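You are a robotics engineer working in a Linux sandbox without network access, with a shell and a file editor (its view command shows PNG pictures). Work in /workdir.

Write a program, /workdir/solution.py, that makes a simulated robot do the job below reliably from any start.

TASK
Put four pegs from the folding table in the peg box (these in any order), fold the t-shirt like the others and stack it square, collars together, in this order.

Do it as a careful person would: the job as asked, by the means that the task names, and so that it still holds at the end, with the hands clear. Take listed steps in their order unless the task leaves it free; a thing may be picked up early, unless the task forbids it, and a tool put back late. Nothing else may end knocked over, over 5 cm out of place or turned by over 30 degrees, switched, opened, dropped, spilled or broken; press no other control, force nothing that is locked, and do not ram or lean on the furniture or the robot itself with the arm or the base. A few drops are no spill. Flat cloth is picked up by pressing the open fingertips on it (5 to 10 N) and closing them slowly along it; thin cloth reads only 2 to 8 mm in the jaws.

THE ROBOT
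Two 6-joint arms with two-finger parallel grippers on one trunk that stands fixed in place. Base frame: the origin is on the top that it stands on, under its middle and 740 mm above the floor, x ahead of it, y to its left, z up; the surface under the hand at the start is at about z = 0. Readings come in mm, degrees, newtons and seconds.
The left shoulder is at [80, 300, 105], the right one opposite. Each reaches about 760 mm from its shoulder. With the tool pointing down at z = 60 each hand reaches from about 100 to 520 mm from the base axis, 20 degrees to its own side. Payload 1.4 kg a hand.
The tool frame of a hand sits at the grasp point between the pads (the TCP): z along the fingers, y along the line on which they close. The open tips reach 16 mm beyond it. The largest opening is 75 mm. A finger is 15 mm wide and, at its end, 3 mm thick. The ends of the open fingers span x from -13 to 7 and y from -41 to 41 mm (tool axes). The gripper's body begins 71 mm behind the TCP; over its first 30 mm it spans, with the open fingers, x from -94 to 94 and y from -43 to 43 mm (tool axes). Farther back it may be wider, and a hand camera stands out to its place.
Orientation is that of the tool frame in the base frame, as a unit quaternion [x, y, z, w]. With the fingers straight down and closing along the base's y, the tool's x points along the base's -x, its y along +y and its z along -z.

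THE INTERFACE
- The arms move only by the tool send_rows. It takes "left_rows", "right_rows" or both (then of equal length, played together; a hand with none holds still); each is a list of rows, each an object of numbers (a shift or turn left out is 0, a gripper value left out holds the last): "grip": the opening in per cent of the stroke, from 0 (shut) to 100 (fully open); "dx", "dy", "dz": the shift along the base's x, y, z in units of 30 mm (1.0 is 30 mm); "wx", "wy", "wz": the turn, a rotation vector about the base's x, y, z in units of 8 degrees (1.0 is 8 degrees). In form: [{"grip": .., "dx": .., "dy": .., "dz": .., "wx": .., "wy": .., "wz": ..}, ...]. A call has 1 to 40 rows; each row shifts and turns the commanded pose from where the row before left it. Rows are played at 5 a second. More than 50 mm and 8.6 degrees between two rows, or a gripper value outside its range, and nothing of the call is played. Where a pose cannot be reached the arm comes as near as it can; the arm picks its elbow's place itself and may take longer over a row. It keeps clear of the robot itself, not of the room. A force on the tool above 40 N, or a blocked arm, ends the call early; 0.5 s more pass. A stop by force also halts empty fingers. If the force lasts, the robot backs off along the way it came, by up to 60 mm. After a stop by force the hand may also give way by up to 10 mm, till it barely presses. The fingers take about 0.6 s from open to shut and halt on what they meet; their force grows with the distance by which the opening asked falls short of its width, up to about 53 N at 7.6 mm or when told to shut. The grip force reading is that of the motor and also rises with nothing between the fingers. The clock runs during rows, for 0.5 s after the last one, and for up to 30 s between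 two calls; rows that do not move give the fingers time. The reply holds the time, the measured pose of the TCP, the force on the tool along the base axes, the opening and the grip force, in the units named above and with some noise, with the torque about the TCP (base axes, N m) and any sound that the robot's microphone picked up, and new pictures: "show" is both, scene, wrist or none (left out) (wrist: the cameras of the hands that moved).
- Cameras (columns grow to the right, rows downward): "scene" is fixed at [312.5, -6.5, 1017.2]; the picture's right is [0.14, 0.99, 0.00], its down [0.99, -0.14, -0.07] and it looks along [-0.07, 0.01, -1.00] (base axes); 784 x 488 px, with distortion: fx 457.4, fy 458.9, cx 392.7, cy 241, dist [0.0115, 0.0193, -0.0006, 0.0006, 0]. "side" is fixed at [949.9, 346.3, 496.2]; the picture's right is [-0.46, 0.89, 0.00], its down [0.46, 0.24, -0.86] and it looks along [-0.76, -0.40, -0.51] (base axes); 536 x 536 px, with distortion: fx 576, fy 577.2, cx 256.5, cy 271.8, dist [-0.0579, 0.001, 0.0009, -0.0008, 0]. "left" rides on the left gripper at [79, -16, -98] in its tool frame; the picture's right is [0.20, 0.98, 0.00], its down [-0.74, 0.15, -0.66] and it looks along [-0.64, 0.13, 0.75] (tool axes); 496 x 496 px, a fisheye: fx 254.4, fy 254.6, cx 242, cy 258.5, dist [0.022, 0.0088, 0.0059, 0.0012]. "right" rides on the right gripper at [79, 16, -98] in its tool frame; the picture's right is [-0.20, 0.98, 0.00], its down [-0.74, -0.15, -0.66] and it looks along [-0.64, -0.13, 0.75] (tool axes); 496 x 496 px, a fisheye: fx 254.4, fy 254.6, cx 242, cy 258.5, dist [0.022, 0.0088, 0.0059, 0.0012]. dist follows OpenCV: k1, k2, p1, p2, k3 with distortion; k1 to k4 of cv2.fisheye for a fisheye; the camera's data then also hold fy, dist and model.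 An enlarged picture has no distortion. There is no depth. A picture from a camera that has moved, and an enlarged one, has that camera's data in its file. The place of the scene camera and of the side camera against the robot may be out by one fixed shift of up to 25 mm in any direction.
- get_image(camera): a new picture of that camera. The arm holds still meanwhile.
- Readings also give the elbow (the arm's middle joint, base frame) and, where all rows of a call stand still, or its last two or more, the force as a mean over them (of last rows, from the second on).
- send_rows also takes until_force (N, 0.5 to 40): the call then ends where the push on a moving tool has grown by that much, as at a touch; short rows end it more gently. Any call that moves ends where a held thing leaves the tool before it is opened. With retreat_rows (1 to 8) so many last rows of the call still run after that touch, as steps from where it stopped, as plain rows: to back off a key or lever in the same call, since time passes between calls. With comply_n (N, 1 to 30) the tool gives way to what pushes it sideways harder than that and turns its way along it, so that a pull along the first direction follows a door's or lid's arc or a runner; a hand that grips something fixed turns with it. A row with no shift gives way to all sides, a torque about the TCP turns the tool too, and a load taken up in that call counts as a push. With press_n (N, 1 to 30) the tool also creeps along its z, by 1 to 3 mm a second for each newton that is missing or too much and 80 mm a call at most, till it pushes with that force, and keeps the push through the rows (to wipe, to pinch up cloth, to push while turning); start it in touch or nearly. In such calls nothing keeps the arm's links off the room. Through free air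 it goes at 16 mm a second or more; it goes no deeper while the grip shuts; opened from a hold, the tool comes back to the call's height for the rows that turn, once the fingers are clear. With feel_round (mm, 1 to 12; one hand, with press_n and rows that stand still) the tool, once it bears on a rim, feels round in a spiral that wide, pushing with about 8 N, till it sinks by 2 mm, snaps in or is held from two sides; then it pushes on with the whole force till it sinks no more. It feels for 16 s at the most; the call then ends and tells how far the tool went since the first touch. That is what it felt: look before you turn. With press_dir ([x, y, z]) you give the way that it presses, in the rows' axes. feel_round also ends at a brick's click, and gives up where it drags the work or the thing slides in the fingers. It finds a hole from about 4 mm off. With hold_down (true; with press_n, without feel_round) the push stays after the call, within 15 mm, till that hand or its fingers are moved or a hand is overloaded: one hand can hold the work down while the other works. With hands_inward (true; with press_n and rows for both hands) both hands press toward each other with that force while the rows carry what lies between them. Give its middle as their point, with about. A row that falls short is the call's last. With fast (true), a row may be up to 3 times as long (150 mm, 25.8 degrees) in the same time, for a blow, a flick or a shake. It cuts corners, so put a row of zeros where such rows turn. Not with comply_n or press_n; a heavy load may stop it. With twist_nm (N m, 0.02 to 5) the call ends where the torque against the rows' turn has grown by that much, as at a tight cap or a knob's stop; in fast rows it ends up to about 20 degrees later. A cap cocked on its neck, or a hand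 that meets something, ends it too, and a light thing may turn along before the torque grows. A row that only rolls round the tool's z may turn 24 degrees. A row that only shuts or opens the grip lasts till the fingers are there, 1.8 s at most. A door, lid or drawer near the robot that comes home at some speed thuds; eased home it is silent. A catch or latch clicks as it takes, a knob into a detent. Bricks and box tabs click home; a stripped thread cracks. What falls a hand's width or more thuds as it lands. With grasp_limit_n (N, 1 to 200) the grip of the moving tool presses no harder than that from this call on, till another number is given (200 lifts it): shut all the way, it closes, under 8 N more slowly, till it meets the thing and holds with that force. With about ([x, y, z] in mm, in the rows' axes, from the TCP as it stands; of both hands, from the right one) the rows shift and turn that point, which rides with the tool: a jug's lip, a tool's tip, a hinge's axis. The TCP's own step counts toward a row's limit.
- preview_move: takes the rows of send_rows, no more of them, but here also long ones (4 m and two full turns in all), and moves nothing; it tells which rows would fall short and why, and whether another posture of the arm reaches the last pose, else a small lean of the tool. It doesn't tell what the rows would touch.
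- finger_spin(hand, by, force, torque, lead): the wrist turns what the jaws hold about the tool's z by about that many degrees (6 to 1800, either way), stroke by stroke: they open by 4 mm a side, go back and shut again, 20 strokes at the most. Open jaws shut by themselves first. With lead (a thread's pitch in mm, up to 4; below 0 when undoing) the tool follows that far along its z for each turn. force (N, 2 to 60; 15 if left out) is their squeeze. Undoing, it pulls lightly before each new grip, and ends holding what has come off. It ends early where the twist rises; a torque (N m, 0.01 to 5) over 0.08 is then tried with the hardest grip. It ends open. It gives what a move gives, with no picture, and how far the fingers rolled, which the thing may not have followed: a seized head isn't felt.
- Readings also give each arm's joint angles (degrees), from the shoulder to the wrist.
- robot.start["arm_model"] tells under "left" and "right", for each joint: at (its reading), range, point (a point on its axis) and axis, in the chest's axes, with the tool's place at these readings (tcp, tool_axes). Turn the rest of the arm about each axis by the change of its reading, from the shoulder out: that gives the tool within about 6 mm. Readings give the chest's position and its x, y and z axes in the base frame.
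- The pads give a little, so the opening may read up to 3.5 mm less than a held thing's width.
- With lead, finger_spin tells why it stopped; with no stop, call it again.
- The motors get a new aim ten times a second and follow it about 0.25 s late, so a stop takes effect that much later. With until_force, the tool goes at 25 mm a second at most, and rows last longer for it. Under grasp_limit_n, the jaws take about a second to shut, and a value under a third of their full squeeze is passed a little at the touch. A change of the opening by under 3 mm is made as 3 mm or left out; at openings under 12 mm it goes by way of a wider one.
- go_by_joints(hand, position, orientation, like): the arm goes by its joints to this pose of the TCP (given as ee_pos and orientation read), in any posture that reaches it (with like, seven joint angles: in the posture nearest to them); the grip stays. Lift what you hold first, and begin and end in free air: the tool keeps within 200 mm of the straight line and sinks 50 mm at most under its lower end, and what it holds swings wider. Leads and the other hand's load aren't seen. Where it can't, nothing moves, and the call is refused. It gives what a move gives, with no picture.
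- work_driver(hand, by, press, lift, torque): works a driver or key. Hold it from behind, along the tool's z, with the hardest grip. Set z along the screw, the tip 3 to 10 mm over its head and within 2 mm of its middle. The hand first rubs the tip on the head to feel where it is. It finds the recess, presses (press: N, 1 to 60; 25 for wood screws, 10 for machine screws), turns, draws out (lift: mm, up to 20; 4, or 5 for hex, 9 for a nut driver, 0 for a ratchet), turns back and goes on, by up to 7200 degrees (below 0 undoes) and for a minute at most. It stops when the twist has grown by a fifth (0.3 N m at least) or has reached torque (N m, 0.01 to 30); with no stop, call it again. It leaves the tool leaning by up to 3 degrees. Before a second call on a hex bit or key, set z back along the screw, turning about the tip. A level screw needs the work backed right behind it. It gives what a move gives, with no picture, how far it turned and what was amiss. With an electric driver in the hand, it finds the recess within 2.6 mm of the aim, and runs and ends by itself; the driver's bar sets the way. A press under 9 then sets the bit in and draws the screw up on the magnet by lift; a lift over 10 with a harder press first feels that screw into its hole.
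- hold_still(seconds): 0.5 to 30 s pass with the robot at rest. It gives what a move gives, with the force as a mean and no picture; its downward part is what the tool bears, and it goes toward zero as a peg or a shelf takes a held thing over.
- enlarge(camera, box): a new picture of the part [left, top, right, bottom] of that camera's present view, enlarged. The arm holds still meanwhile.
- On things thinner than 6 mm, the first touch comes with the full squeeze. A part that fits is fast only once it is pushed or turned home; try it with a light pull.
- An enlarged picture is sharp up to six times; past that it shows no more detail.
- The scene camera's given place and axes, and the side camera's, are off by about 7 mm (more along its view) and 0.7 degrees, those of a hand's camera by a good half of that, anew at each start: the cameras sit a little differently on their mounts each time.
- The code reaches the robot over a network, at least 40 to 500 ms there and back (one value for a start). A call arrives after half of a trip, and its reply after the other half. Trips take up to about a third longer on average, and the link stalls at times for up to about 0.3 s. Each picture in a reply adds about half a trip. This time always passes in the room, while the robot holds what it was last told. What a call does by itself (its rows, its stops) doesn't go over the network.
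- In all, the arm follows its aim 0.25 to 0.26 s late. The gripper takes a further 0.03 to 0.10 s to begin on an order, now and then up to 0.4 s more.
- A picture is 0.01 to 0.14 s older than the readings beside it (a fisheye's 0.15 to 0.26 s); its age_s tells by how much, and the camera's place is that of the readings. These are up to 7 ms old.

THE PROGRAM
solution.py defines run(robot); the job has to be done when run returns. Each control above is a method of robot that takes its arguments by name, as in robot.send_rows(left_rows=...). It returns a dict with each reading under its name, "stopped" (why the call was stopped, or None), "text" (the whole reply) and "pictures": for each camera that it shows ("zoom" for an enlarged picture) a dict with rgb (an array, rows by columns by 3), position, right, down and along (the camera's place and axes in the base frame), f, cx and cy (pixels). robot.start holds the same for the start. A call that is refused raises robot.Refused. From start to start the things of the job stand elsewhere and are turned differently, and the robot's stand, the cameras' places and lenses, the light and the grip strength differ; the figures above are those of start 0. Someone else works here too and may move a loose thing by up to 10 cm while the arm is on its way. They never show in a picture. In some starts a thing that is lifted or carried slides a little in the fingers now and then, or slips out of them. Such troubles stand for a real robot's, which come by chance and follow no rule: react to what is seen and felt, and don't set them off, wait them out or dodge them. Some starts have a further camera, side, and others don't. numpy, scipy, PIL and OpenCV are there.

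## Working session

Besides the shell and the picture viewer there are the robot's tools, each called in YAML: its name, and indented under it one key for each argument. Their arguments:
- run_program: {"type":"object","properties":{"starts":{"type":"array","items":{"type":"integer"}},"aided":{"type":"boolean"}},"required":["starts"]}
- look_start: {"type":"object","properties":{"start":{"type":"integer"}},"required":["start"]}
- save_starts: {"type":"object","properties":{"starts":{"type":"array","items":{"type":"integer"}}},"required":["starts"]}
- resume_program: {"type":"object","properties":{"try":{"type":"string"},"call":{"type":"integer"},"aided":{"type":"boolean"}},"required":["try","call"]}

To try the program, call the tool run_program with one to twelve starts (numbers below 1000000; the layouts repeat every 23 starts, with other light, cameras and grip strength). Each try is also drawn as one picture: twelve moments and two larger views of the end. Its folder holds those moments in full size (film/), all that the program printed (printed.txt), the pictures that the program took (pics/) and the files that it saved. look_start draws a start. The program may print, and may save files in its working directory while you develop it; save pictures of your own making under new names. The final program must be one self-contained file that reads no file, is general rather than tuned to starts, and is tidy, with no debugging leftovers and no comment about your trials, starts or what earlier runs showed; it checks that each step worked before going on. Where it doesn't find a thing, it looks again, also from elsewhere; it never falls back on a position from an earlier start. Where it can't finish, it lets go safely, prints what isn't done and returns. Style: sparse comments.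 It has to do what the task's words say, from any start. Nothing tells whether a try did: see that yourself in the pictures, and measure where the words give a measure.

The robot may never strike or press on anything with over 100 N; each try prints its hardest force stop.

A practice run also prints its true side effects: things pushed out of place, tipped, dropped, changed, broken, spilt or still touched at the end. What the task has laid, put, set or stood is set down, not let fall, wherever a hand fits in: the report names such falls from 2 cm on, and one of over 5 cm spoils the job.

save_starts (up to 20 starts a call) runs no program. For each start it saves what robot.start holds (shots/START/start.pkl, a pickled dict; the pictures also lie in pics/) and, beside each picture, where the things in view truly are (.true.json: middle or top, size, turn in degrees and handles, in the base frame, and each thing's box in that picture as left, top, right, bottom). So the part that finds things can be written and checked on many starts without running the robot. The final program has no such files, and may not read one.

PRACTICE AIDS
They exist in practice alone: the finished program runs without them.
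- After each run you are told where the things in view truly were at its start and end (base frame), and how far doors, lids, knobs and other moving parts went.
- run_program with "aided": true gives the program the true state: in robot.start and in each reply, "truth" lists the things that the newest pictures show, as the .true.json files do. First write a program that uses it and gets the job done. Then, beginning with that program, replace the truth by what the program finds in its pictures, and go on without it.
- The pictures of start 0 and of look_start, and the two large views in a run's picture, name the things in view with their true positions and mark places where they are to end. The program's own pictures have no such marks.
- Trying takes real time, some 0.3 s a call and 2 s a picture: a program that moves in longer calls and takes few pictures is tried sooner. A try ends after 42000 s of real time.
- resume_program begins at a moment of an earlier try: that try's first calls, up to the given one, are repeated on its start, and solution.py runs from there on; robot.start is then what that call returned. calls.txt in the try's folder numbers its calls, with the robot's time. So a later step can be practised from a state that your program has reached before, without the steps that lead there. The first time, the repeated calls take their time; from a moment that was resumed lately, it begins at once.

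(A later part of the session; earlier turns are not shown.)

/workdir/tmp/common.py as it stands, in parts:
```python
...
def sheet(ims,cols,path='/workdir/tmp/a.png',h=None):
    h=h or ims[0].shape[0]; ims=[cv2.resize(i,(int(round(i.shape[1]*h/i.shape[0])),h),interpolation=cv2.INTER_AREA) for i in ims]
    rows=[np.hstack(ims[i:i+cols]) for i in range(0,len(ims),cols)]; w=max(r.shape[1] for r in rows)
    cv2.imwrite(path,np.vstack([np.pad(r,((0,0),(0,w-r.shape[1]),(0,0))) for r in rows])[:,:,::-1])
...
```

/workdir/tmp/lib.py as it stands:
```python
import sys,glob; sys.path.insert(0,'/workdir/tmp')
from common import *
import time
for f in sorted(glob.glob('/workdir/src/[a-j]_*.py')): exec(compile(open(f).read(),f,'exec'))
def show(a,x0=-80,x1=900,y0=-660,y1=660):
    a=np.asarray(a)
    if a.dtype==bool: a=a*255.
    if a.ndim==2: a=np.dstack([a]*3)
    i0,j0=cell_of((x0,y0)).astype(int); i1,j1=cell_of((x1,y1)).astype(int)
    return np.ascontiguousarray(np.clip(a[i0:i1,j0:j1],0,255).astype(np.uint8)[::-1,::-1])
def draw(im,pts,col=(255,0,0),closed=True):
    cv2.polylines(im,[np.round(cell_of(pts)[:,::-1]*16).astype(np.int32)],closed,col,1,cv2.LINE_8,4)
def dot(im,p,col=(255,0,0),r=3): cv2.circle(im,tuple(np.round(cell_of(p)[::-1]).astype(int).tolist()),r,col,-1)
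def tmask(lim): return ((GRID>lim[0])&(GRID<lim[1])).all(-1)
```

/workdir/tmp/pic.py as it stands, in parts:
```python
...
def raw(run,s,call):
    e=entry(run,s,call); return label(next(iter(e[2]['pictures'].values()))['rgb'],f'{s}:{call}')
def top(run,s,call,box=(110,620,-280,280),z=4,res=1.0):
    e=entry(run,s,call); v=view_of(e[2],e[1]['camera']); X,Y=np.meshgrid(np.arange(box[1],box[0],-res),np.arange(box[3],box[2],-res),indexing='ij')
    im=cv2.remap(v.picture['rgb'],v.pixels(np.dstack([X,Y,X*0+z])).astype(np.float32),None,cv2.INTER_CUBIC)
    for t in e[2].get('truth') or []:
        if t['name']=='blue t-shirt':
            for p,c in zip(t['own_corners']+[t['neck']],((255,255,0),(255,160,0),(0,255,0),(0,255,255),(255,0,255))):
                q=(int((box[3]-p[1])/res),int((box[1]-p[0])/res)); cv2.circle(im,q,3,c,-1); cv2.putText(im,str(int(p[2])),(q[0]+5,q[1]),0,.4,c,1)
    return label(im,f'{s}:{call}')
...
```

```bash
cd /workdir; cat src/h_fold.py src/i_pile.py src/j_stack.py
```

```text
def closing_way(w, toward):
    """The level direction in which the jaws close, on the side of a given direction."""
    line = unit(attitude(w)[:2, 1])
    return line * math.copysign(1, line @ toward)


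class Folder(Cloth):
    """Folds the spread shirt like those on the pile."""
    style = dict(corner=90, end=(0, 35, 16, 64), sweep=9)  # dev

    def turn_over(self, options, line, insides, thickness, jaw=JAW, sweep=9):
        """Carries a flap across a fold line, given as a frame that heads the way the flap goes."""
        def creep(hand, w):
            return (jaw / 2 - 2) * closing_way(w, insides[hand])

        def arc(hand, w):
            s, u = line.of(w[:2] + creep(hand, w))
            path = [waypoint(line(s * math.cos(a) - thickness * a / math.pi, u),
                             w[2] + (14 - 0.62 * s) * math.sin(a) + (thickness + 4) * a / math.pi, w[3], w[4:])
                    for a in np.radians((30, 65, 100, 135, 160, 180))]
            end = self.rig.arms[hand].within(path[-1])
            return path[:-1] + [raised(end, thickness + 4 + tip_drop(end, 26))]

        paths = self.choose(options, arc)
        if paths is None:
            self.misses += 1
            raise Spoilt('the flap is out of reach')
        self.pinch(paths, {h: creep(h, path[1]) for h, path in paths.items()}, jaw)
        self.carry({h: path[2:] for h, path in paths.items()}, [130, 190, 190, 190, 150, 90], rest=1)
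        note('turned', {h: self.rig.pos(h) - p[-1][:3] for h, p in paths.items()})  # dev
        self.let_go(paths, dict.fromkeys(paths, sweep * line.axes[0]), 20 + sweep)

    def fold_side(self, mask, hem, hand, half_width):
        side, rim = SIDE[hand], outline(mask)
        s, u = hem.of(rim).T * [[1], [side]]
        sleeve = rim[np.argmax(np.where(s > 240, u - 0.15 * np.abs(s - 345), -999))]
        into = inward(mask, sleeve)
        corner = np.array([s[(u > 90) & (u < 125)].min(), side * np.percentile(u[(s < 110) & (u > 130)], 70)])
        across, inset = hem.head - 90 * side, 17 + 4 * self.misses
        turn = self.style['corner']
        shift = np.array([19, -(inset - 9 * (turn == 0)) * side])
        options = {hand: self.pinches(hand, sleeve + (inset + 2) * into, across, 0.6),
                   OTHER[hand]: self.pinches(OTHER[hand], hem(corner + shift), hem.head - turn * side, 0.6)}
        insides = {hand: into, OTHER[hand]: way(hem.head - 45 * side)}
        self.turn_over(options, Frame(hem(0, side * half_width), across), insides, 6)

    def end_pinches(self, mask, strip):
        """Pinches for both corners of the far end of a strip."""
        turn, jaw, inset, offset = self.style['end']
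        s, u = strip.of(outline(mask)).T
        middle, options = np.mean(np.percentile(u[s > s.max() - 130], (3, 97))), {}
        for hand in HANDS:
            across = middle + offset * SIDE[hand]
            p = strip(s[np.abs(u - across - 8 * SIDE[hand]) < 6].max() - inset - 4 * self.misses, across)
            options[hand] = self.pinches(hand, p, strip.head + turn * SIDE[hand], 1.2)
        return options

    def fold_end(self, mask, strip, line):
        across = Frame(strip(line, 0), strip.head + 180)
        insides = {h: way(strip.head - 135 * SIDE[h]) for h in HANDS}
        self.turn_over(self.end_pinches(mask, strip), across, insides, 12, self.style['end'][1], self.style['sweep'])

    def insist(self, step):
        """Repeats a step for as long as its pinch comes up empty and the shirt stays as it was."""
        while True:
            try:
                return step(self.see())
            except Spoilt:
                if not 0 < self.misses < 3:
                    raise

    def fold_sides(self):
        """Returns the frame of the strip, in the middle of its hem."""
        half = self.bench.pile[3] / 2 + 2
        mask, hem = self.spread()
        self.fold_side(mask, hem, 'left', half - 7)

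        def second(mask):
            fit = register(mask, hem, (-200, 60))
            s, u = fit.of(outline(mask)).T
            edge = np.median(u[(s > 70) & (s < 370) & (u > 0)])
            note('left folded', fit.origin, fit.head, edge, u.max())  # dev
            self.fold_side(mask, fit, 'right', half - 7 - np.clip(edge - half, -12, 12) / 2)
            return fit

        hem = self.insist(second)
        mask = self.see()
        centre, yaw, long, wide = measure_packet(mask)
        note('strip', centre, yaw, long, wide)  # dev
        yaw = hem.head + wrap(yaw - hem.head, 180)
        return mask, Frame(centre + (long / 2 - SHIRT_LENGTH) * way(yaw), yaw), wide


def fingertip(p, yaw, lean):
    """The waypoint that has the fingertips at p, low against the pile's bottom shirt."""
    w = waypoint(p, 0, yaw, lean)
    w[:3] = at(p, 11) - 13 * attitude(w)[:, 2]
    return w


class Pile:
    """The pile of folded shirts, which is slid into reach of both hands and back. Its frame heads for the fold."""

    def __init__(self, bench):
        self.bench, self.rig = bench, bench.rig
        centre, collar, self.length, self.width = bench.pile
        self.home = self.frame = Frame(centre, wrap(collar + 180))
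        self.top = PILE_TOP
        self.cloth = np.zeros(GRID.shape[:2], bool)

    def mask(self, view):
        table = self.bench.table
        mask = pile_mask(view, table)[0]
        if self.top == PILE_TOP:
            return mask
        blue = shirt_mask(view, table, PILE_TOP + 4)
        return blue | mask if (grown(blue, 6) & mask).any() and (mask & ~grown(blue, 60)).sum() < 50 else blue

    def locate(self, before=None):
        """Measures where the pile lies, given where it is expected and where it was."""
        loaded, known = self.top > PILE_TOP, [self.frame, before or self.frame]
        spots = [known[0].origin, known[1].origin, self.home.origin]
        view = self.bench.look()
        for radius in (150, 200, 170, 220, 170, 220, 0):
            mask = self.mask(view) if view else None
            if view and mask.sum() > 6000 and (grown(mask, 6) & ~view.plan(PILE_TOP)[1]).sum() < 60:
                centre, yaw, length, width = measure_packet(mask)
                note('pile at', centre, yaw, length, width, self.frame)  # dev
                if dist((length, width), (self.length, self.width)) < (60 if loaded else 18):
                    guess = min(known, key=lambda frame: dist(frame.origin, centre)).head
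                    self.frame = Frame(centre, guess + wrap(yaw - guess, 90 if loaded else 180))
                    self.bench.pile = centre, self.frame.head + 180, self.length, self.width
                    return
            if radius:
                spots = [GRID[mask].mean(0)] + spots if view and mask.sum() > 2500 else spots
                view = self.rig.peek(spots[0], radius)
                spots = spots[1:] + spots[:1]
        raise Failed('the pile was lost from sight')

    def clearance(self, hand, w, frame):
        """How far the gripper's body stays off the table, the cloth on it and the pile."""
        points = self.rig.arms[hand].shell(w)
        beside = (np.abs(frame.of(points[:, :2])) - (self.length / 2 + 5, self.width / 2 + 5)).max(1)
        i, j = np.clip(cell_of(points).astype(int), 0, np.array(self.cloth.shape) - 1).T
        return min((points[:, 2] - 20 * self.cloth[i, j]).min(), np.maximum(beside, points[:, 2] - self.top).min())

    def pusher(self, hand, contacts, frames):
        """(cost, path) of the ways to lead both fingertips through contacts, which head the way of the push."""
        arm, found = self.rig.arms[hand], []
        leans = sorted((abs(lean - 15) + 2.5 * abs(tilt), lean, tilt) for lean in range(-25, 46, 5) for tilt in (0, 6, -6, 12, -12))
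        for yaw in arm.yaws(contacts[0].origin, contacts[0].head + 90):
            path = []
            for contact, frame in zip(contacts, frames):
                ways = ((cost, fingertip(contact.origin, yaw + contact.head - contacts[0].head, (lean, tilt) @ contact.axes))
                        for cost, lean, tilt in leans)
                path.append(next(((cost, w) for cost, w in ways if arm.margin(w) > 3.5 and self.clearance(hand, w, frame) > -6), None))
            if None not in path:
                found.append((max(cost for cost, _ in path), hand, [w for _, w in path]))
        return found

    def push(self, direction, length, turn):
        """Pushes the pile along one of its axes, as far as one hand can."""
        rig, start = self.rig, self.frame
        back = (self.width if direction % 180 else self.length) / 2 + 7
        for share in (1, 0.75, 0.5, 0.3):
            frames = [Frame(start.origin + k * length * way(start.head + direction + k * turn / 2), start.head + k * turn)
                      for k in share * np.array([0, 0, 0.33, 0.67, 1, 1])]
            contacts = [Frame(f.origin - (back + gap) * way(f.head + direction), f.head + direction)
                        for f, gap in zip(frames, (26, 0, 0, 0, 0, 20))]
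            for _, hand, path in sorted((o for h in HANDS for o in self.pusher(h, contacts, frames)), key=lambda o: o[0]):
                if rig.can_follow({hand: [raised(path[0], 110)] + path}):
                    note('push', hand, direction, length, turn, share, path[1], path[-2])  # dev
                    rig.park([OTHER[hand]])
                    rig.travel({hand: raised(path[0], 110)}, opening=60)
                    if rig.move({hand: [raised(path[0], path[0][2] + 25)] + path}, speed=[150, 60, 70, 110, 110, 110, 110]):
                        self.frame = frames[-1]
                    rig.move({hand: rig.here(hand, 150)})
                    return True
        return False

    def clamp(self, hand, frames, gaps):
        """The path of one shut hand at its end of the pile, at gaps from it."""
        arm, found = self.rig.arms[hand], []
        end = SIDE[hand] * math.copysign(1, frames[0].axes[0][1])
        across = -45 * math.copysign(1, frames[0].axes[1][0])

        def best(frame, gap, roll):
            p = frame(end * (self.length / 2 + 9 + gap), across)
            az, options = arm.radial(p), []
            for swing in (0, 20, 40, 55):
                toward = az + np.clip(wrap(frame.head + 90 * (1 + end) - az), -swing, swing)
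                ways = (fingertip(p, toward + roll, lean * way(toward)) for lean in range(22, 75, 4))
                w = next((w for w in ways if arm.margin(w) > 3.5), None)
                if w is not None:
                    options.append((min(self.clearance(hand, w, frame), 12) + 0.02 * swing, w))
            return max(options, key=lambda option: option[0], default=(-99, None))

        for roll in range(-90, 91, 30):
            path = [best(frame, gap, roll) for frame, gap in zip(frames, gaps)]
            found.append((min(score for score, _ in path) - 0.01 * abs(roll), [w for _, w in path]))
        return [path for score, path in sorted(found, key=lambda option: -option[0]) if score > -12]

    def squeeze(self, goal):
        """Takes the pile between both hands and slides it toward a frame."""
        rig, start = self.rig, self.frame
        force, mode, delay = self.style
        for share in (1, 0.7, 0.45):
            frames = [Frame(start.origin + k * (goal.origin - start.origin), start.head + k ** delay * (goal.head - start.head))
                      for k in share * np.array([0, 0, 0.25, 0.5, 0.75, 1, 1])]
            options = [self.clamp(h, frames, (24, 0, 0, 0, 0, 0, 20))[:3] for h in HANDS]
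            for both in itertools.product(*options):
                paths = {h: [w + np.r_[(0 < i < 6) * (6 + (mode == 0) * force * (rig.arms[h].span(w) / 450) ** 2)
                                       * unit(other[i][:2] - w[:2]), 0, 0, 0, 0] for i, w in enumerate(path)]
                         for h, path, other in zip(HANDS, both, both[::-1])}
                if rig.can_follow({h: [raised(p[0], 110)] + p for h, p in paths.items()}):
                    break
            else:
                continue
            note('squeeze', self.style, start, frames[-1], {h: (p[1], p[-2]) for h, p in paths.items()})  # dev
            rig.travel({h: raised(p[0], 110) for h, p in paths.items()}, opening=0)
            rig.move({h: [raised(p[0], p[0][2] + 25), p[0]] for h, p in paths.items()}, speed=[150, 60], rest=1)
            lift = {h: np.r_[0, 0, np.clip(p[0][2] - rig.pos(h)[2], -8, 8), 0, 0, 0] for h, p in paths.items()}
            paths = {h: [w + lift[h] for w in p] for h, p in paths.items()}
            rig.move({h: p[1] for h, p in paths.items()}, speed=60, rest=2)
            note('lag', lift, {h: rig.pos(h) - rig.aim[h][:3] for h in HANDS})  # dev
            self.snap()  # dev
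            if mode:
                try:
                    track, _ = rig.track({h: p[2:6] for h, p in paths.items()}, 100)
                    done = rig.play({h: [rig.aim[h]] * 8 + t for h, t in track.items()}, {}, hands_inward=True, press_n=force)
                except rig.robot.Refused as e:
                    note('refused', e)
                    done = False
                note('lag', {h: rig.pos(h) - rig.aim[h][:3] for h in HANDS}, rig.last['text'])  # dev
                for h in HANDS:
                    rig.sync(h)
            else:
                done = rig.move({h: p[2:6] for h, p in paths.items()}, speed=100, rest=2)
                note('lag', {h: rig.pos(h) - rig.aim[h][:3] for h in HANDS})  # dev
            self.snap()  # dev
            if done:
                self.frame = frames[-1]
                rig.move({h: p[6] for h, p in paths.items()}, speed=100)
            rig.move({h: rig.here(h, 150) for h in HANDS})
            return True
        return False

    def snap(self):  # dev
        self.rig.call('get_image', camera='side' if 'side' in self.rig.robot.start['pictures'] else 'scene')  # dev

    def slide(self, goal, slack):
        """Returns whether the pile has come within slack of a frame."""
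        across = abs(wrap(self.home.head, 180)) > 45
        for _ in range(6):
            before = self.frame
            offset, turn = before.of(goal.origin), wrap(goal.head - before.head)
            if np.linalg.norm(offset) < slack and abs(turn) < (12 if across else 25):
                return True
            worked = across and (abs(turn) > 12 or goal.origin[0] < before.origin[0] - slack) and self.squeeze(goal)
            bend = np.clip(turn, -0.12 * abs(offset[1]), 0.12 * abs(offset[1]))
            offset = Frame(before.origin, before.head + bend / 2).of(goal.origin)
            for axis, length in enumerate(np.abs(offset)):
                if not worked and length > 0.7 * slack:
                    worked = self.push(int(90 * axis + 180 * (offset[axis] < 0)), length, axis * bend)
            if not worked:
                return False
            self.locate(before)
        return False


class Stacker(Folder):
    """Brings the folded shirt onto the pile."""

    def __init__(self, bench):
        super().__init__(bench)
        self.pile = Pile(bench)

    def packet(self, mask, head):
        """Frame in the middle of the folded shirt, heading for the fold, with its length and width."""
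        yaw = head + wrap(measure_packet(mask)[1] - head, 90)
        low, high = np.percentile(Frame((0, 0), yaw).of(GRID[mask]), (0.3, 99.7), axis=0)
        return Frame(Frame((0, 0), yaw)((low + high) / 2), yaw), *(high - low + CELL)

    def landing(self, reach=630, near=None):
        """The nearest pose of the pile, clear of the shirt, over which both hands can work."""
        pile, start = self.pile, self.pile.frame
        room = depth_in(self.bench.table & ~pile.cloth)
        ring = along(rectangle(np.zeros(2), 0, pile.length, pile.width)[[0, 1, 2, 3, 0]], 30)

        def cost(frame):
            far, close = ([arm.span(frame(end * pile.length / 2, 66 * SIDE[h])) for h, arm in self.rig.arms.items()] for end in (1, -1))
            excess = 4 * (32 - sample(room, frame(ring)).min()), 2 * (max(far + close) - reach), 2 * (240 - min(close)), 6 * (abs(frame.head + 12) - 30)
            offset = np.abs(start.of(frame.origin))
            return np.sum(np.maximum(excess, 0)) + 0.15 * offset.sum() + 20 * (offset > 5).sum() + 1.5 * abs(frame.head - start.head) \
                + (0 if near is None else 0.25 * dist(frame.origin, near))

        if abs(wrap(start.head, 180)) < 45:
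            frames = [Frame(start(s, u), start.head + turn) for s in range(-160, 161, 20) for u in range(-450, 451, 15)
                      for turn in range(-18, 19, 6) if abs(turn) <= 0.1 * abs(u)]
        else:
            frames = [Frame((x, y), head) for x in range(360, 620, 15) for y in range(-240, 240, 15) for head in (-42, -50, -58)]
        best = min(frames, key=cost)
        note('landing', best, cost(best))  # dev
        return best

    def station(self, hand, w, source, goal, s, z):
        """The waypoint that has a hand's fingertips, which pinched at w by a source frame, at s and z by a goal frame."""
        arm = self.rig.arms[hand]
        fit = arm.within(waypoint(goal(s, source.of(w[:2])[1]), z + 8, w[3] + goal.head - source.head,
                                  rot_z(goal.head - source.head)[:2, :2] @ w[4:]))
        down = attitude(fit)[:, 2]
        return arm.within(raised(fit - np.r_[10 * down[:2], 0, 0, 0, 0], z + tip_drop(fit, 4)))

    def fold_onto(self, mask, strip):
        """Hangs the strip by its collar end, lays its lower half on the pile and folds the upper half back over it."""
        goal, top, half = self.pile.frame, PILE_TOP, self.pile.length / 2 + 3
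        jaw, sweep = self.style['end'][1], self.style['sweep']

        def creep(hand, w):
            return (jaw / 2 - 2) * closing_way(w, way(strip.head - 135 * SIDE[hand]))

        def course(hand, w):
            held = w + np.r_[creep(hand, w), 0, 0, 0, 0]
            s = strip.of(held[:2])[0]
            end = SHIRT_LENGTH - s - 14 - half
            free = half - end + 14
            stations = [(strip, s - 40, 70), (strip, s - 190, 290), (strip, s - 270, 440), (goal, -half - 15, top + free + 2 * half + 15),
                        (goal, 0, top + free + half), (goal, half + 8, top + free - 8),
                        (goal, 0, top + 12 + free - half), (goal, end + 25, top + 42), (goal, end, top + 16)]
            return [self.station(hand, held, strip, *station) for station in stations]

        paths = self.choose(self.end_pinches(mask, strip), course)
        if paths is None:
            raise Spoilt('the pile is out of reach')
        self.pinch(paths, {h: creep(h, path[1]) for h, path in paths.items()}, jaw)
        self.carry({h: p[2:6] for h, p in paths.items()}, [150, 230, 230, 200], rest=2)
        self.snap()  # dev
        self.carry({h: p[6:8] for h, p in paths.items()}, 190)
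        self.snap()  # dev
        self.carry({h: p[8:] for h, p in paths.items()}, [190, 170, 90], rest=1)
        note('laid', {h: self.rig.pos(h) - p[-1][:3] for h, p in paths.items()})  # dev
        self.snap()  # dev
        self.let_go(paths, dict.fromkeys(paths, -sweep * goal.axes[0]), 20 + sweep)

    def snap(self):  # dev
        self.rig.call('get_image', camera='side' if 'side' in self.rig.robot.start['pictures'] else 'scene')  # dev

    def transfer(self, mask, packet, long, hang):
        goal, top, half = self.pile.frame, PILE_TOP, self.pile.length / 2

        def course(hand, w):
            s = packet.of(w[:2])[0] - 14
            end = s + (long / 2 - half) * -0.0
            if hang:
                stations = [(packet, s + 5, 40), (packet, s + 20, 155), (packet, s + 20, long + 40), (goal, -half - 20, long + top),
                            (goal, -half - 15, long + top - 40), (goal, -10, top + 90), (goal, end - 25, top + 30), (goal, end, top + 10)]
            else:
                stations = [(packet, s + 10, 35), (goal, -half - 25, top + 25), (goal, -40, top + 20), (goal, end, top + 10)]
            return [self.station(hand, w, packet, *station) for station in stations]

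        self.style = dict(self.style, end=(0, 35, 16, 64))
        paths = self.choose(self.end_pinches(mask, packet), course)
        if paths is None:
            raise Spoilt('the pile is out of reach')
        self.pinch(paths, {h: 14 * closing_way(p[1], -packet.axes[0]) for h, p in paths.items()})
        if hang:
            self.carry({h: p[2:6] for h, p in paths.items()}, [130, 200, 220, 200])
            self.snap()  # dev
            self.carry({h: p[6:] for h, p in paths.items()}, [120, 170, 150, 90], rest=1)
        else:
            self.carry({h: p[2:] for h, p in paths.items()}, [100, 130, 130, 120], rest=1)
        note('laid', {h: self.rig.pos(h) - p[-1][:3] for h, p in paths.items()})  # dev
        self.let_go(paths, dict.fromkeys(paths, 9 * goal.axes[0]))
```

```bash
cd /workdir; cat src/devlog.py src/exp8.py src/exp9.py build.sh; cat tmp/pic.py tmp/common.py tmp/cp.py tmp/edit.py; ls runs | sed 's/_start.*//' | uniq -c
```

```text
import pickle, time
_LOG = []
_F = []
def _fmt(x):
    if isinstance(x, np.ndarray): return np.round(x, 1).tolist()
    if isinstance(x, (float, np.floating)): return round(float(x), 2)
    if isinstance(x, (list, tuple)): return [_fmt(y) for y in x]
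    if isinstance(x, Frame): return _fmt([x.origin, x.head])
    if isinstance(x, dict): return {k: _fmt(y) for k, y in x.items()}
    return x
def note(*a):
    if not _F: _F.append(open('log.txt', 'w'))
    print(*(['mask'] if a[0] == 'mask' else [_fmt(x) for x in a]), file=_F[0], flush=True)
    if not str(a[0]).startswith('  #'): _LOG.append(('note', tuple(repr(x) if isinstance(x, (Exception, Frame)) else x for x in a), {}))
_call = Rig.call
_N = [0]
def _logged(self, name, **kw):
    t = time.time()
    r = _call(self, name, **kw)
    _N[0] += 1
    notes = [l[:170] for l in r['text'].split('\n') if not l.startswith(('left_', 'right_', 'chest', 'time', 'left joints', 'right joints', 'taken', 'stops so far'))]
    hands = [h for h in HANDS if h + '_rows' in kw and h + '_ee_pos' in r]
    st = ' '.join(f"{h[0]}{np.round(self.pos(h)).astype(int).tolist()} w{r[h+'_width']} F{np.round(r[h+'_ft_force']).astype(int).tolist()}" for h in hands)
    n = len(kw[hands[0] + '_rows']) if hands else kw.get('camera', '')
    note(f"  #{_N[0]} t={r.get('time')} +{time.time()-t:.0f}s {name} {n} {st}", *notes)
    for x in r.get('truth') or []:
        if x['name'] == 'blue t-shirt' and name != 'preview_move' and r.get('pictures'): note('  # shirt', np.array(x['own_corners']).astype(int).tolist(), x['neck'], x['lies_open'])
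    _LOG.append((name, kw, dict(r, call=_N[0], errors={h: self.arms[h].errors.copy() for h in HANDS}, scene_error=self.scene_error.copy(), aim={h: self.aim[h].copy() for h in HANDS},
                 reading={h: self.reading(h) for h in HANDS}, widths={h: self.width(h) for h in HANDS})))
    return r
Rig.call = _logged
def dump(robot):
    with open('log.pkl', 'wb') as f: pickle.dump((robot.start, _LOG), f)

def truth_now(rig):
    T={}
    for e in _LOG[::-1]:
        if e[0] in('get_image','enlarge'):
            for t in e[2].get('truth') or []: T.setdefault(t['name'],t)
            break
    return T
def record(c,tag,p=None,radius=150):
    rig=c.rig
    if p is not None: rig.peek(np.array(p,float),radius)
    T=truth_now(rig)
    note('TRUTH',tag,_N[0],[(n[:10],t['centre'],t.get('size'),t.get('yaw')) for n,t in T.items() if 'shirt' in n])
def checkpoint(c,tag):
    c.rig.park(); B=c.bench; rig=c.rig
    _LOG.append(('state',dict(tag=tag,call=_N[0],errors={h:rig.arms[h].errors for h in HANDS},scene_error=rig.scene_error,homes=rig.homes,limits=B.limits,pile=B.pile,box=B.box,box_home=B.box_home,
        home=(c.pile.home.origin,c.pile.home.head),frame=(c.frame.origin,c.frame.head),stage=c.stage,held=c.held,aim=dict(rig.aim),sent=dict(rig.sent)),{}))
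    note('CHECKPOINT',tag,_N[0])
def run(robot):
    T0=time.time()
    try:
        rig=Rig(robot); B=Bench(rig); B.survey()
        try: B.stow_pegs(); B.clear_box()
        except Failed as e: note('FAILED',e); print(e)
        c=Stacker(B); P=c.pile; short=P.home.origin[0]>620
        key=min(VARIANTS,key=lambda k:dist(k,P.home.origin)); var,c.style=VARIANTS[key]; note('VARIANT',var,c.style,time.time()-T0)
        checkpoint(c,'heap'); spread=c.spread; further=c.open_further
        def timed(mask):
            if time.time()-T0>50*60: raise Failed('time')
            return further(mask)
        def spread2():
            r=spread(); checkpoint(c,'spread'); note('TIME',time.time()-T0); return r
        c.open_further=timed; c.spread=spread2
        try:
            for attempt in range(3):
                try: mask,strip,wide=c.fold_sides(); break
                except Spoilt as e: note('SPOILT',e)
            else: raise Failed('folds')
            checkpoint(c,'strip'); record(c,'strip',strip(300,0),150)
            if var!='i':
                c.insist(lambda m:c.fold_end(m,strip,SHIRT_LENGTH-P.length-3))
                mask=c.see(); pk,long,wide=c.packet(mask,strip.head); note('packet',pk,long,wide,time.time()-T0); checkpoint(c,'packet'); record(c,'packet',pk.origin)
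            P.cloth=grown(mask,4); P.locate()
            goal=c.landing() if var=='i' else c.landing(640,pk(long/2+150,0))
            note('slid',P.slide(goal,25),P.frame); record(c,'slid'); checkpoint(c,'slid')
            c.insist((lambda m:c.fold_onto(m,strip)) if var=='i' else lambda m:c.transfer(m,pk,long,var=='H'))
            checkpoint(c,'stacked'); record(c,'stacked',P.frame.origin); P.top=62; P.cloth[:]=False; P.locate()
        except (Failed,Spoilt) as e: note('FAILED',e); print(e)
        if dist(P.frame.origin,P.home.origin)>30 or abs(P.frame.head-P.home.head)>12:
            if short: note('back1',P.slide(Frame(P.home(0,-90),P.home.head),30),P.frame)
            note('back',P.slide(P.home,25),P.frame); record(c,'back',P.frame.origin)
        B.restore_box(); B.look(); note('END',time.time()-T0)
    except Exception as e:
        import traceback; note(traceback.format_exc()); print(repr(e)[:100])
    finally: dump(robot)
def V(var,corner,end,sweep): return var,dict(corner=corner,end=end,sweep=sweep)
VARIANTS={(452,347):V('i',90,(0,35,16,64),9),(358,371):V('i',0,(0,35,16,64),35),(491,451):V('i',90,(90,35,10,64),9),(424,407):V('i',0,(90,24,10,66),25),
 (416,447):V('i',90,(45,35,14,72),25),(460,422):V('i',0,(0,26,11,64),25),(363,375):V('i',90,(90,24,12,66),9),(314,374):V('i',0,(45,26,11,74),9),
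 (681,-121):V('H',90,(0,35,16,64),35),(710,-77):V('D',0,(90,24,10,66),25),(691,-65):V('D',90,(45,35,14,72),25),(720,-133):V('H',0,(0,26,11,64),25)}

def truth_now(rig):
    T={}
    for e in _LOG[::-1]:
        if e[0] in('get_image','enlarge'):
            for t in e[2].get('truth') or []: T.setdefault(t['name'],t)
            break
    return T
def record(c,tag):
    T=truth_now(c.rig)
    note('TRUTH',tag,_N[0],[(n[:10],t['centre'],t.get('yaw')) for n,t in T.items() if 'folded' in n])
def run(robot):
    T0=time.time()
    try:
        rig=Rig(robot); B=Bench(rig); B.survey()
        try: B.stow_pegs(); B.clear_box()
        except Failed as e: note('FAILED',e); print(e)
        c=Stacker(B); P=c.pile
        m=c.see(); tip,_=loose_end(m); centre=GRID[m].mean(0)
        for hand in ('right','left'):
            paths=c.choose({hand:c.pinches(hand,centre+0.6*(tip-centre),0,0.1)})
            if paths: break
        c.pinch(paths); side=-np.sign(B.box[0][1])
        rig.move({hand:[c.over(hand,centre,200),c.over(hand,(200,0),200),c.over(hand,(190,0),60)]},300); c.let_go([hand]); rig.park()
        styles=[(12,0,1),(20,0,1),(10,1,1),(12,0,2),(7,0,1),(20,0,2)]
        k=int(robot.start['right_ee_pos'][2]*10)
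        for cycle in range(3):
            P.style=styles[(k+cycle)%6]; P.locate(); record(c,'before')
            goal=Frame((500,20),-45); before=P.frame
            note('OUT',P.squeeze(goal)); P.locate(before); record(c,'out'); note('RESULT out',P.style,P.frame)
            if dist(P.frame.origin,before.origin)<80:
                if dist(P.frame.origin,P.home.origin)>40: break
                continue
            before=P.frame
            note('BACK',P.squeeze(P.home)); P.locate(before); record(c,'back'); note('RESULT back',P.style,P.frame,P.home)
            if dist(P.frame.origin,P.home.origin)>50: break
        B.restore_box(); note('END',time.time()-T0)
    except Exception as e:
        import traceback; note(traceback.format_exc()); print(repr(e)[:100])
    finally: dump(robot)
#!/bin/bash
# usage: build.sh expN  |  build.sh final
cd /workdir
if [ "$1" = final ]; then cat src/[a-j]_*.py src/z_run.py | grep -v '# dev$' > solution.py
else cat src/[a-j]_*.py src/devlog.py src/$1.py > solution.py; fi
python3 -m py_compile solution.py && wc -l solution.py
from lib import *
from v2 import view_of
import functools
@functools.lru_cache(4)
def rl(run,s): return runlog(run,s)
def entry(run,s,call): return next(e for e in rl(run,s)[1] if e[0]!='note' and e[2].get('call')==call)
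def raw(run,s,call):
    e=entry(run,s,call); return label(next(iter(e[2]['pictures'].values()))['rgb'],f'{s}:{call}')
def top(run,s,call,box=(110,620,-280,280),z=4,res=1.0):
    e=entry(run,s,call); v=view_of(e[2],e[1]['camera']); X,Y=np.meshgrid(np.arange(box[1],box[0],-res),np.arange(box[3],box[2],-res),indexing='ij')
    im=cv2.remap(v.picture['rgb'],v.pixels(np.dstack([X,Y,X*0+z])).astype(np.float32),None,cv2.INTER_CUBIC)
    for t in e[2].get('truth') or []:
        if t['name']=='blue t-shirt':
            for p,c in zip(t['own_corners']+[t['neck']],((255,255,0),(255,160,0),(0,255,0),(0,255,255),(255,0,255))):
                q=(int((box[3]-p[1])/res),int((box[1]-p[0])/res)); cv2.circle(im,q,3,c,-1); cv2.putText(im,str(int(p[2])),(q[0]+5,q[1]),0,.4,c,1)
    return label(im,f'{s}:{call}')
def calls(run,s,cam=None): return [(e[2]['call'],e[1]['camera']) for e in rl(run,s)[1] if e[0] in('get_image','enlarge') and (cam is None or e[1]['camera']==cam)]
import pickle,cv2,numpy as np,json
def load(s): return pickle.load(open(f'/workdir/shots/{s}/start.pkl','rb'))
def truth(s,c='scene'): return json.load(open(f'/workdir/shots/{s}/pics/000_{c}.true.json'))['things']
def project(cam,P):
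    P=np.asarray(P,float); d=P-np.asarray(cam['position'])
    x=d@np.asarray(cam['right']); y=d@np.asarray(cam['down']); z=d@np.asarray(cam['along'])
    k=cam.get('dist'); fy=cam.get('fy',cam['f'])
    if cam.get('model')=='fisheye':
        r=np.hypot(x,y)+1e-9; t=np.arctan2(r,z); t2=t*t
        s=t*(1+t2*(k[0]+t2*(k[1]+t2*(k[2]+t2*k[3]))))/r; a=x*s; b=y*s
    else:
        z=np.maximum(z,1e-3); a=x/z; b=y/z
        if k is not None:
            r2=np.minimum(a*a+b*b,2); g=1+r2*(k[0]+r2*(k[1]+r2*k[4]))
            a,b=a*g+2*k[2]*a*b+k[3]*(r2+2*a*a), b*g+k[2]*(r2+2*b*b)+2*k[3]*a*b
    return np.stack([cam['f']*a+cam['cx'],fy*b+cam['cy']],-1)
def top(cam,z=0,x0=-100,x1=1000,y0=-700,y1=700,res=2.):
    xs=np.arange(x1,x0,-res); ys=np.arange(y1,y0,-res)
    X,Y=np.meshgrid(xs,ys,indexing='ij'); uv=project(cam,np.stack([X,Y,np.full_like(X,z)],-1)).astype(np.float32)
    return cv2.remap(cam['rgb'],uv[...,0],uv[...,1],cv2.INTER_LINEAR)
def runlog(run,s): return pickle.load(open(f'/workdir/runs/{run}_start{s}/log.pkl','rb'))
def sheet(ims,cols,path='/workdir/tmp/a.png',h=None):
    h=h or ims[0].shape[0]; ims=[cv2.resize(i,(int(round(i.shape[1]*h/i.shape[0])),h),interpolation=cv2.INTER_AREA) for i in ims]
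    rows=[np.hstack(ims[i:i+cols]) for i in range(0,len(ims),cols)]; w=max(r.shape[1] for r in rows)
    cv2.imwrite(path,np.vstack([np.pad(r,((0,0),(0,w-r.shape[1]),(0,0))) for r in rows])[:,:,::-1])
def label(im,t):
    im=np.ascontiguousarray(im).copy(); cv2.putText(im,str(t),(4,18),0,0.6,(255,255,0),2); return im
import os
for _f in ('a','b'):
    if os.path.exists(f'/workdir/tmp/{_f}.png'): os.remove(f'/workdir/tmp/{_f}.png')
from pic import *
def cps(run,s): return {e[1]['tag']:e[1] for e in rl(run,s)[1] if e[0]=='state'}
def after(run,s,call,n=1): return [c for c,cam in calls(run,s) if c>call][:n]
def edit(p,*pairs):
    p='/workdir/'+p; s=open(p).read()
    for a,b in pairs:
        if isinstance(a,tuple): a=s[s.index(a[0]):s.index(a[1],s.index(a[0])+1) if a[1] else None]
        assert s.count(a)==1,(p,s.count(a),a)
        s=s.replace(a,b)
    open(p,'w').write(s)
      1 003
      8 004
     12 005
      8 006
     12 007
     12 008
     12 009
     12 010
     12 011
```

```bash
cd /workdir; for s in 4 19; do grep -n -A32 "CHECKPOINT slid" runs/010_start$s/log.txt | cut -c1-150 | grep -v "# shirt" | grep -v preview | head -30; done; ls runs | grep 010
```

```text
381:CHECKPOINT slid 208
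382-  #209 t=None +1s enlarge scene  1.46 times; it has an f, cx and cy of its own
384-mask
385-try 34.71 [10.43, 24.28]
387-pinch {'left': [330.1, 52.1, 16.9, -99.7, -2.0, -11.8], 'right': [305.5, -80.0, 16.5, 80.3, 6.1, 35.5]}
388-  #211 t=380.8 +6s send_rows 14 l[327, 51, 69] w35.1 F[1, 0, 2] r[298, -84, 67] w35.1 F[1, 1, 2]
389-  #212 t=382.2 +23s send_rows 4 l[329, 51, 25] w35.1 F[2, -4, 14] r[307, -72, 24] w35.1 F[-3, -2, 10]
390-lacking {'left': 0.0, 'right': 0.0} {'left': [-0.8, -0.6, 8.2], 'right': [1.4, 8.2, 7.1]}
391-  #213 t=384.3 +57s send_rows 5 l[325, 49, 25] w6.8 F[1, 0, 10] r[301, -66, 24] w7.3 F[1, -2, 7]
392-  #214 t=387.6 +73s send_rows 13 l[463, 210, 247] w6.2 F[-4, -2, -4] r[378, 106, 246] w7.0 F[8, 8, 7]
393-  #215 t=None +3s get_image side 
395-  #216 t=390.8 +59s send_rows 12 l[608, 82, 71] w6.0 F[-5, 3, -2] r[517, -20, 70] w7.0 F[-1, 0, 1]
396-laid {'left': [-5.4, -1.8, 2.5], 'right': [-4.2, 1.9, 1.8]}
397-  #217 t=392.7 +20s send_rows 6 l[619, 79, 121] w26.0 F[-11, 5, -4] r[523, -28, 121] w26.0 F[-4, -2, -1]
398-  #218 t=396.6 +6s send_rows 16 l[112, 600, 198] w26.0 F[0, -5, -5] r[113, -603, 196] w26.0 F[0, 0, 0]
399-CHECKPOINT stacked 218
400-  #219 t=400.4 +6s send_rows 14 l[495, 88, 301] w0.0 F[-2, 0, -2]
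401-  #220 t=None +1s get_image left 
403-TRUTH stacked 220 [['blue t-shi', [532.0, 76.0, 14.0], None, None], ['folded yel', [715.0, -103.0, 31.0], [189.0, 229.0, 21.0], -59.0], ['folded r
404-  #221 t=404.0 +5s send_rows 14 l[115, 601, 198] w0.0 F[0, 3, 2]
405-  #222 t=None +1s get_image scene 
407-  #223 t=407.9 +6s send_rows 14 l[498, 84, 303] w0.0 F[-2, 1, -2]
408-  #224 t=None +1s get_image left 
410-pile at [513.9, 79.7] 137.65 200.33 195.73 [[525.0, 75.0], -42.0]
412-squeeze [[513.9, 79.7], -42.35] [[597.7, -97.4], -108.01] {'left': [[403.2, 119.8, 23.1, -12.3, 16.3, -14.8], [585.8, 26.4, 17.9, -53.4, 6.7, -57.
413-  #226 t=411.8 +6s send_rows 13 l[373, 150, 111] w0.0 F[1, 0, 2] r[585, -59, 112] w0.0 F[10, 3, 4]
386:CHECKPOINT slid 228
387-  #229 t=None +1s enlarge scene  1.78 times; it has an f, cx and cy of its own
389-mask
390-try 34.28 [17.37, 16.91]
392-pinch {'left': [294.3, 63.4, 17.1, -99.0, -3.7, -23.7], 'right': [274.5, -69.6, 17.1, 81.0, 3.7, 23.7]}
393-  #231 t=367.9 +9s send_rows 14 l[294, 60, 77] w35.0 F[4, -3, 2] r[275, -71, 71] w35.0 F[3, 2, 2]
394-  #232 t=369.3 +31s send_rows 4 l[293, 58, 26] w35.0 F[4, -2, 8] r[280, -65, 25] w35.0 F[-1, -1, 13]
395-lacking {'left': 0.0, 'right': 0.0} {'left': [-1.0, -5.2, 9.1], 'right': [5.2, 4.5, 7.5]}
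396-  #233 t=371.4 +62s send_rows 5 l[292, 54, 26] w5.0 F[2, 0, 8] r[278, -60, 24] w6.6 F[1, -2, 10]
397-  #234 t=374.4 +80s send_rows 12 l[422, 123, 259] w4.9 F[-4, 0, -5] r[343, 17, 257] w6.2 F[-5, -7, -9]
398-  #235 t=None +3s get_image side 
400-  #236 t=377.5 +72s send_rows 12 l[568, -7, 71] w4.9 F[-3, 2, -1] r[491, -110, 72] w6.2 F[3, 1, 1]
401-laid {'left': [-6.8, -2.1, 2.0], 'right': [6.4, 4.1, 3.1]}
402-  #237 t=379.3 +23s send_rows 6 l[581, -12, 120] w25.9 F[8, -4, 2] r[494, -122, 125] w26.3 F[0, 0, -1]
403-  #238 t=383.2 +6s send_rows 16 l[115, 598, 202] w25.9 F[0, 1, 1] r[116, -604, 197] w26.3 F[0, -2, 0]
404-CHECKPOINT stacked 238
405-  #239 t=387.0 +6s send_rows 14 r[456, -35, 304] w0.0 F[-2, -1, -3]
406-  #240 t=None +1s get_image right 
408-TRUTH stacked 240 [['blue t-shi', [493.0, -17.0, 14.0], None, None], ['folded yel', [725.0, -104.0, 31.0], [189.0, 229.0, 21.0], -23.0], ['folded 
409-  #241 t=390.6 +6s send_rows 14 r[121, -605, 200] w0.0 F[1, 1, -2]
410-  #242 t=None +1s get_image scene 
412-pile at [470.5, -6.2] 143.23 218.77 200.84 [[480.0, -15.0], -42.0]
414-squeeze [[470.5, -6.2], -36.77] [[630.1, -153.7], -77.16] {'left': [[357.2, 22.3, 23.1, -66.8, 17.6, -13.2], [561.4, -54.8, 20.7, -107.2, 9.3, -40
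415-  #244 t=395.0 +6s send_rows 13 l[324, 42, 111] w0.0 F[2, -5, 2] r[554, -128, 105] w0.0 F[13, 4, 3]
416-  #245 t=397.0 +4s send_rows 7 l[323, 42, 27] w0.0 F[0, -1, 1] r[554, -128, 23] w0.0 F[-8, -2, -2]
417-  #246 t=398.6 +17s send_rows 5 l[355, 19, 21] w0.0 F[-2, 2, 1] r[523, -107, 19] w0.0 F[10, 3, 1]
418-lag {'left': [0.0, 0.0, -3.5, 0.0, 0.0, 0.0], 'right': [0.0, 0.0, 0.5, 0.0, 0.0, 0.0]} {'left': [-2.3, -3.1, 1.7], 'right': [-1.8, 1.6, -4.3]}
010_start0
010_start1
010_start11
010_start12
010_start18
010_start19
010_start2
010_start20
010_start4
010_start5
010_start7
010_start8
```

```bash
cd /workdir/tmp; cat > q.py <<'E'
from pic import *
ims=[raw('010',4,215),raw('010',19,235),top('010',4,220,(380,700,-80,230),10,0.6),top('010',19,240,(340,660,-170,140),10,0.6)]
sheet(ims,2,h=520)
E
python3 q.py
```

```text
(no output)
```

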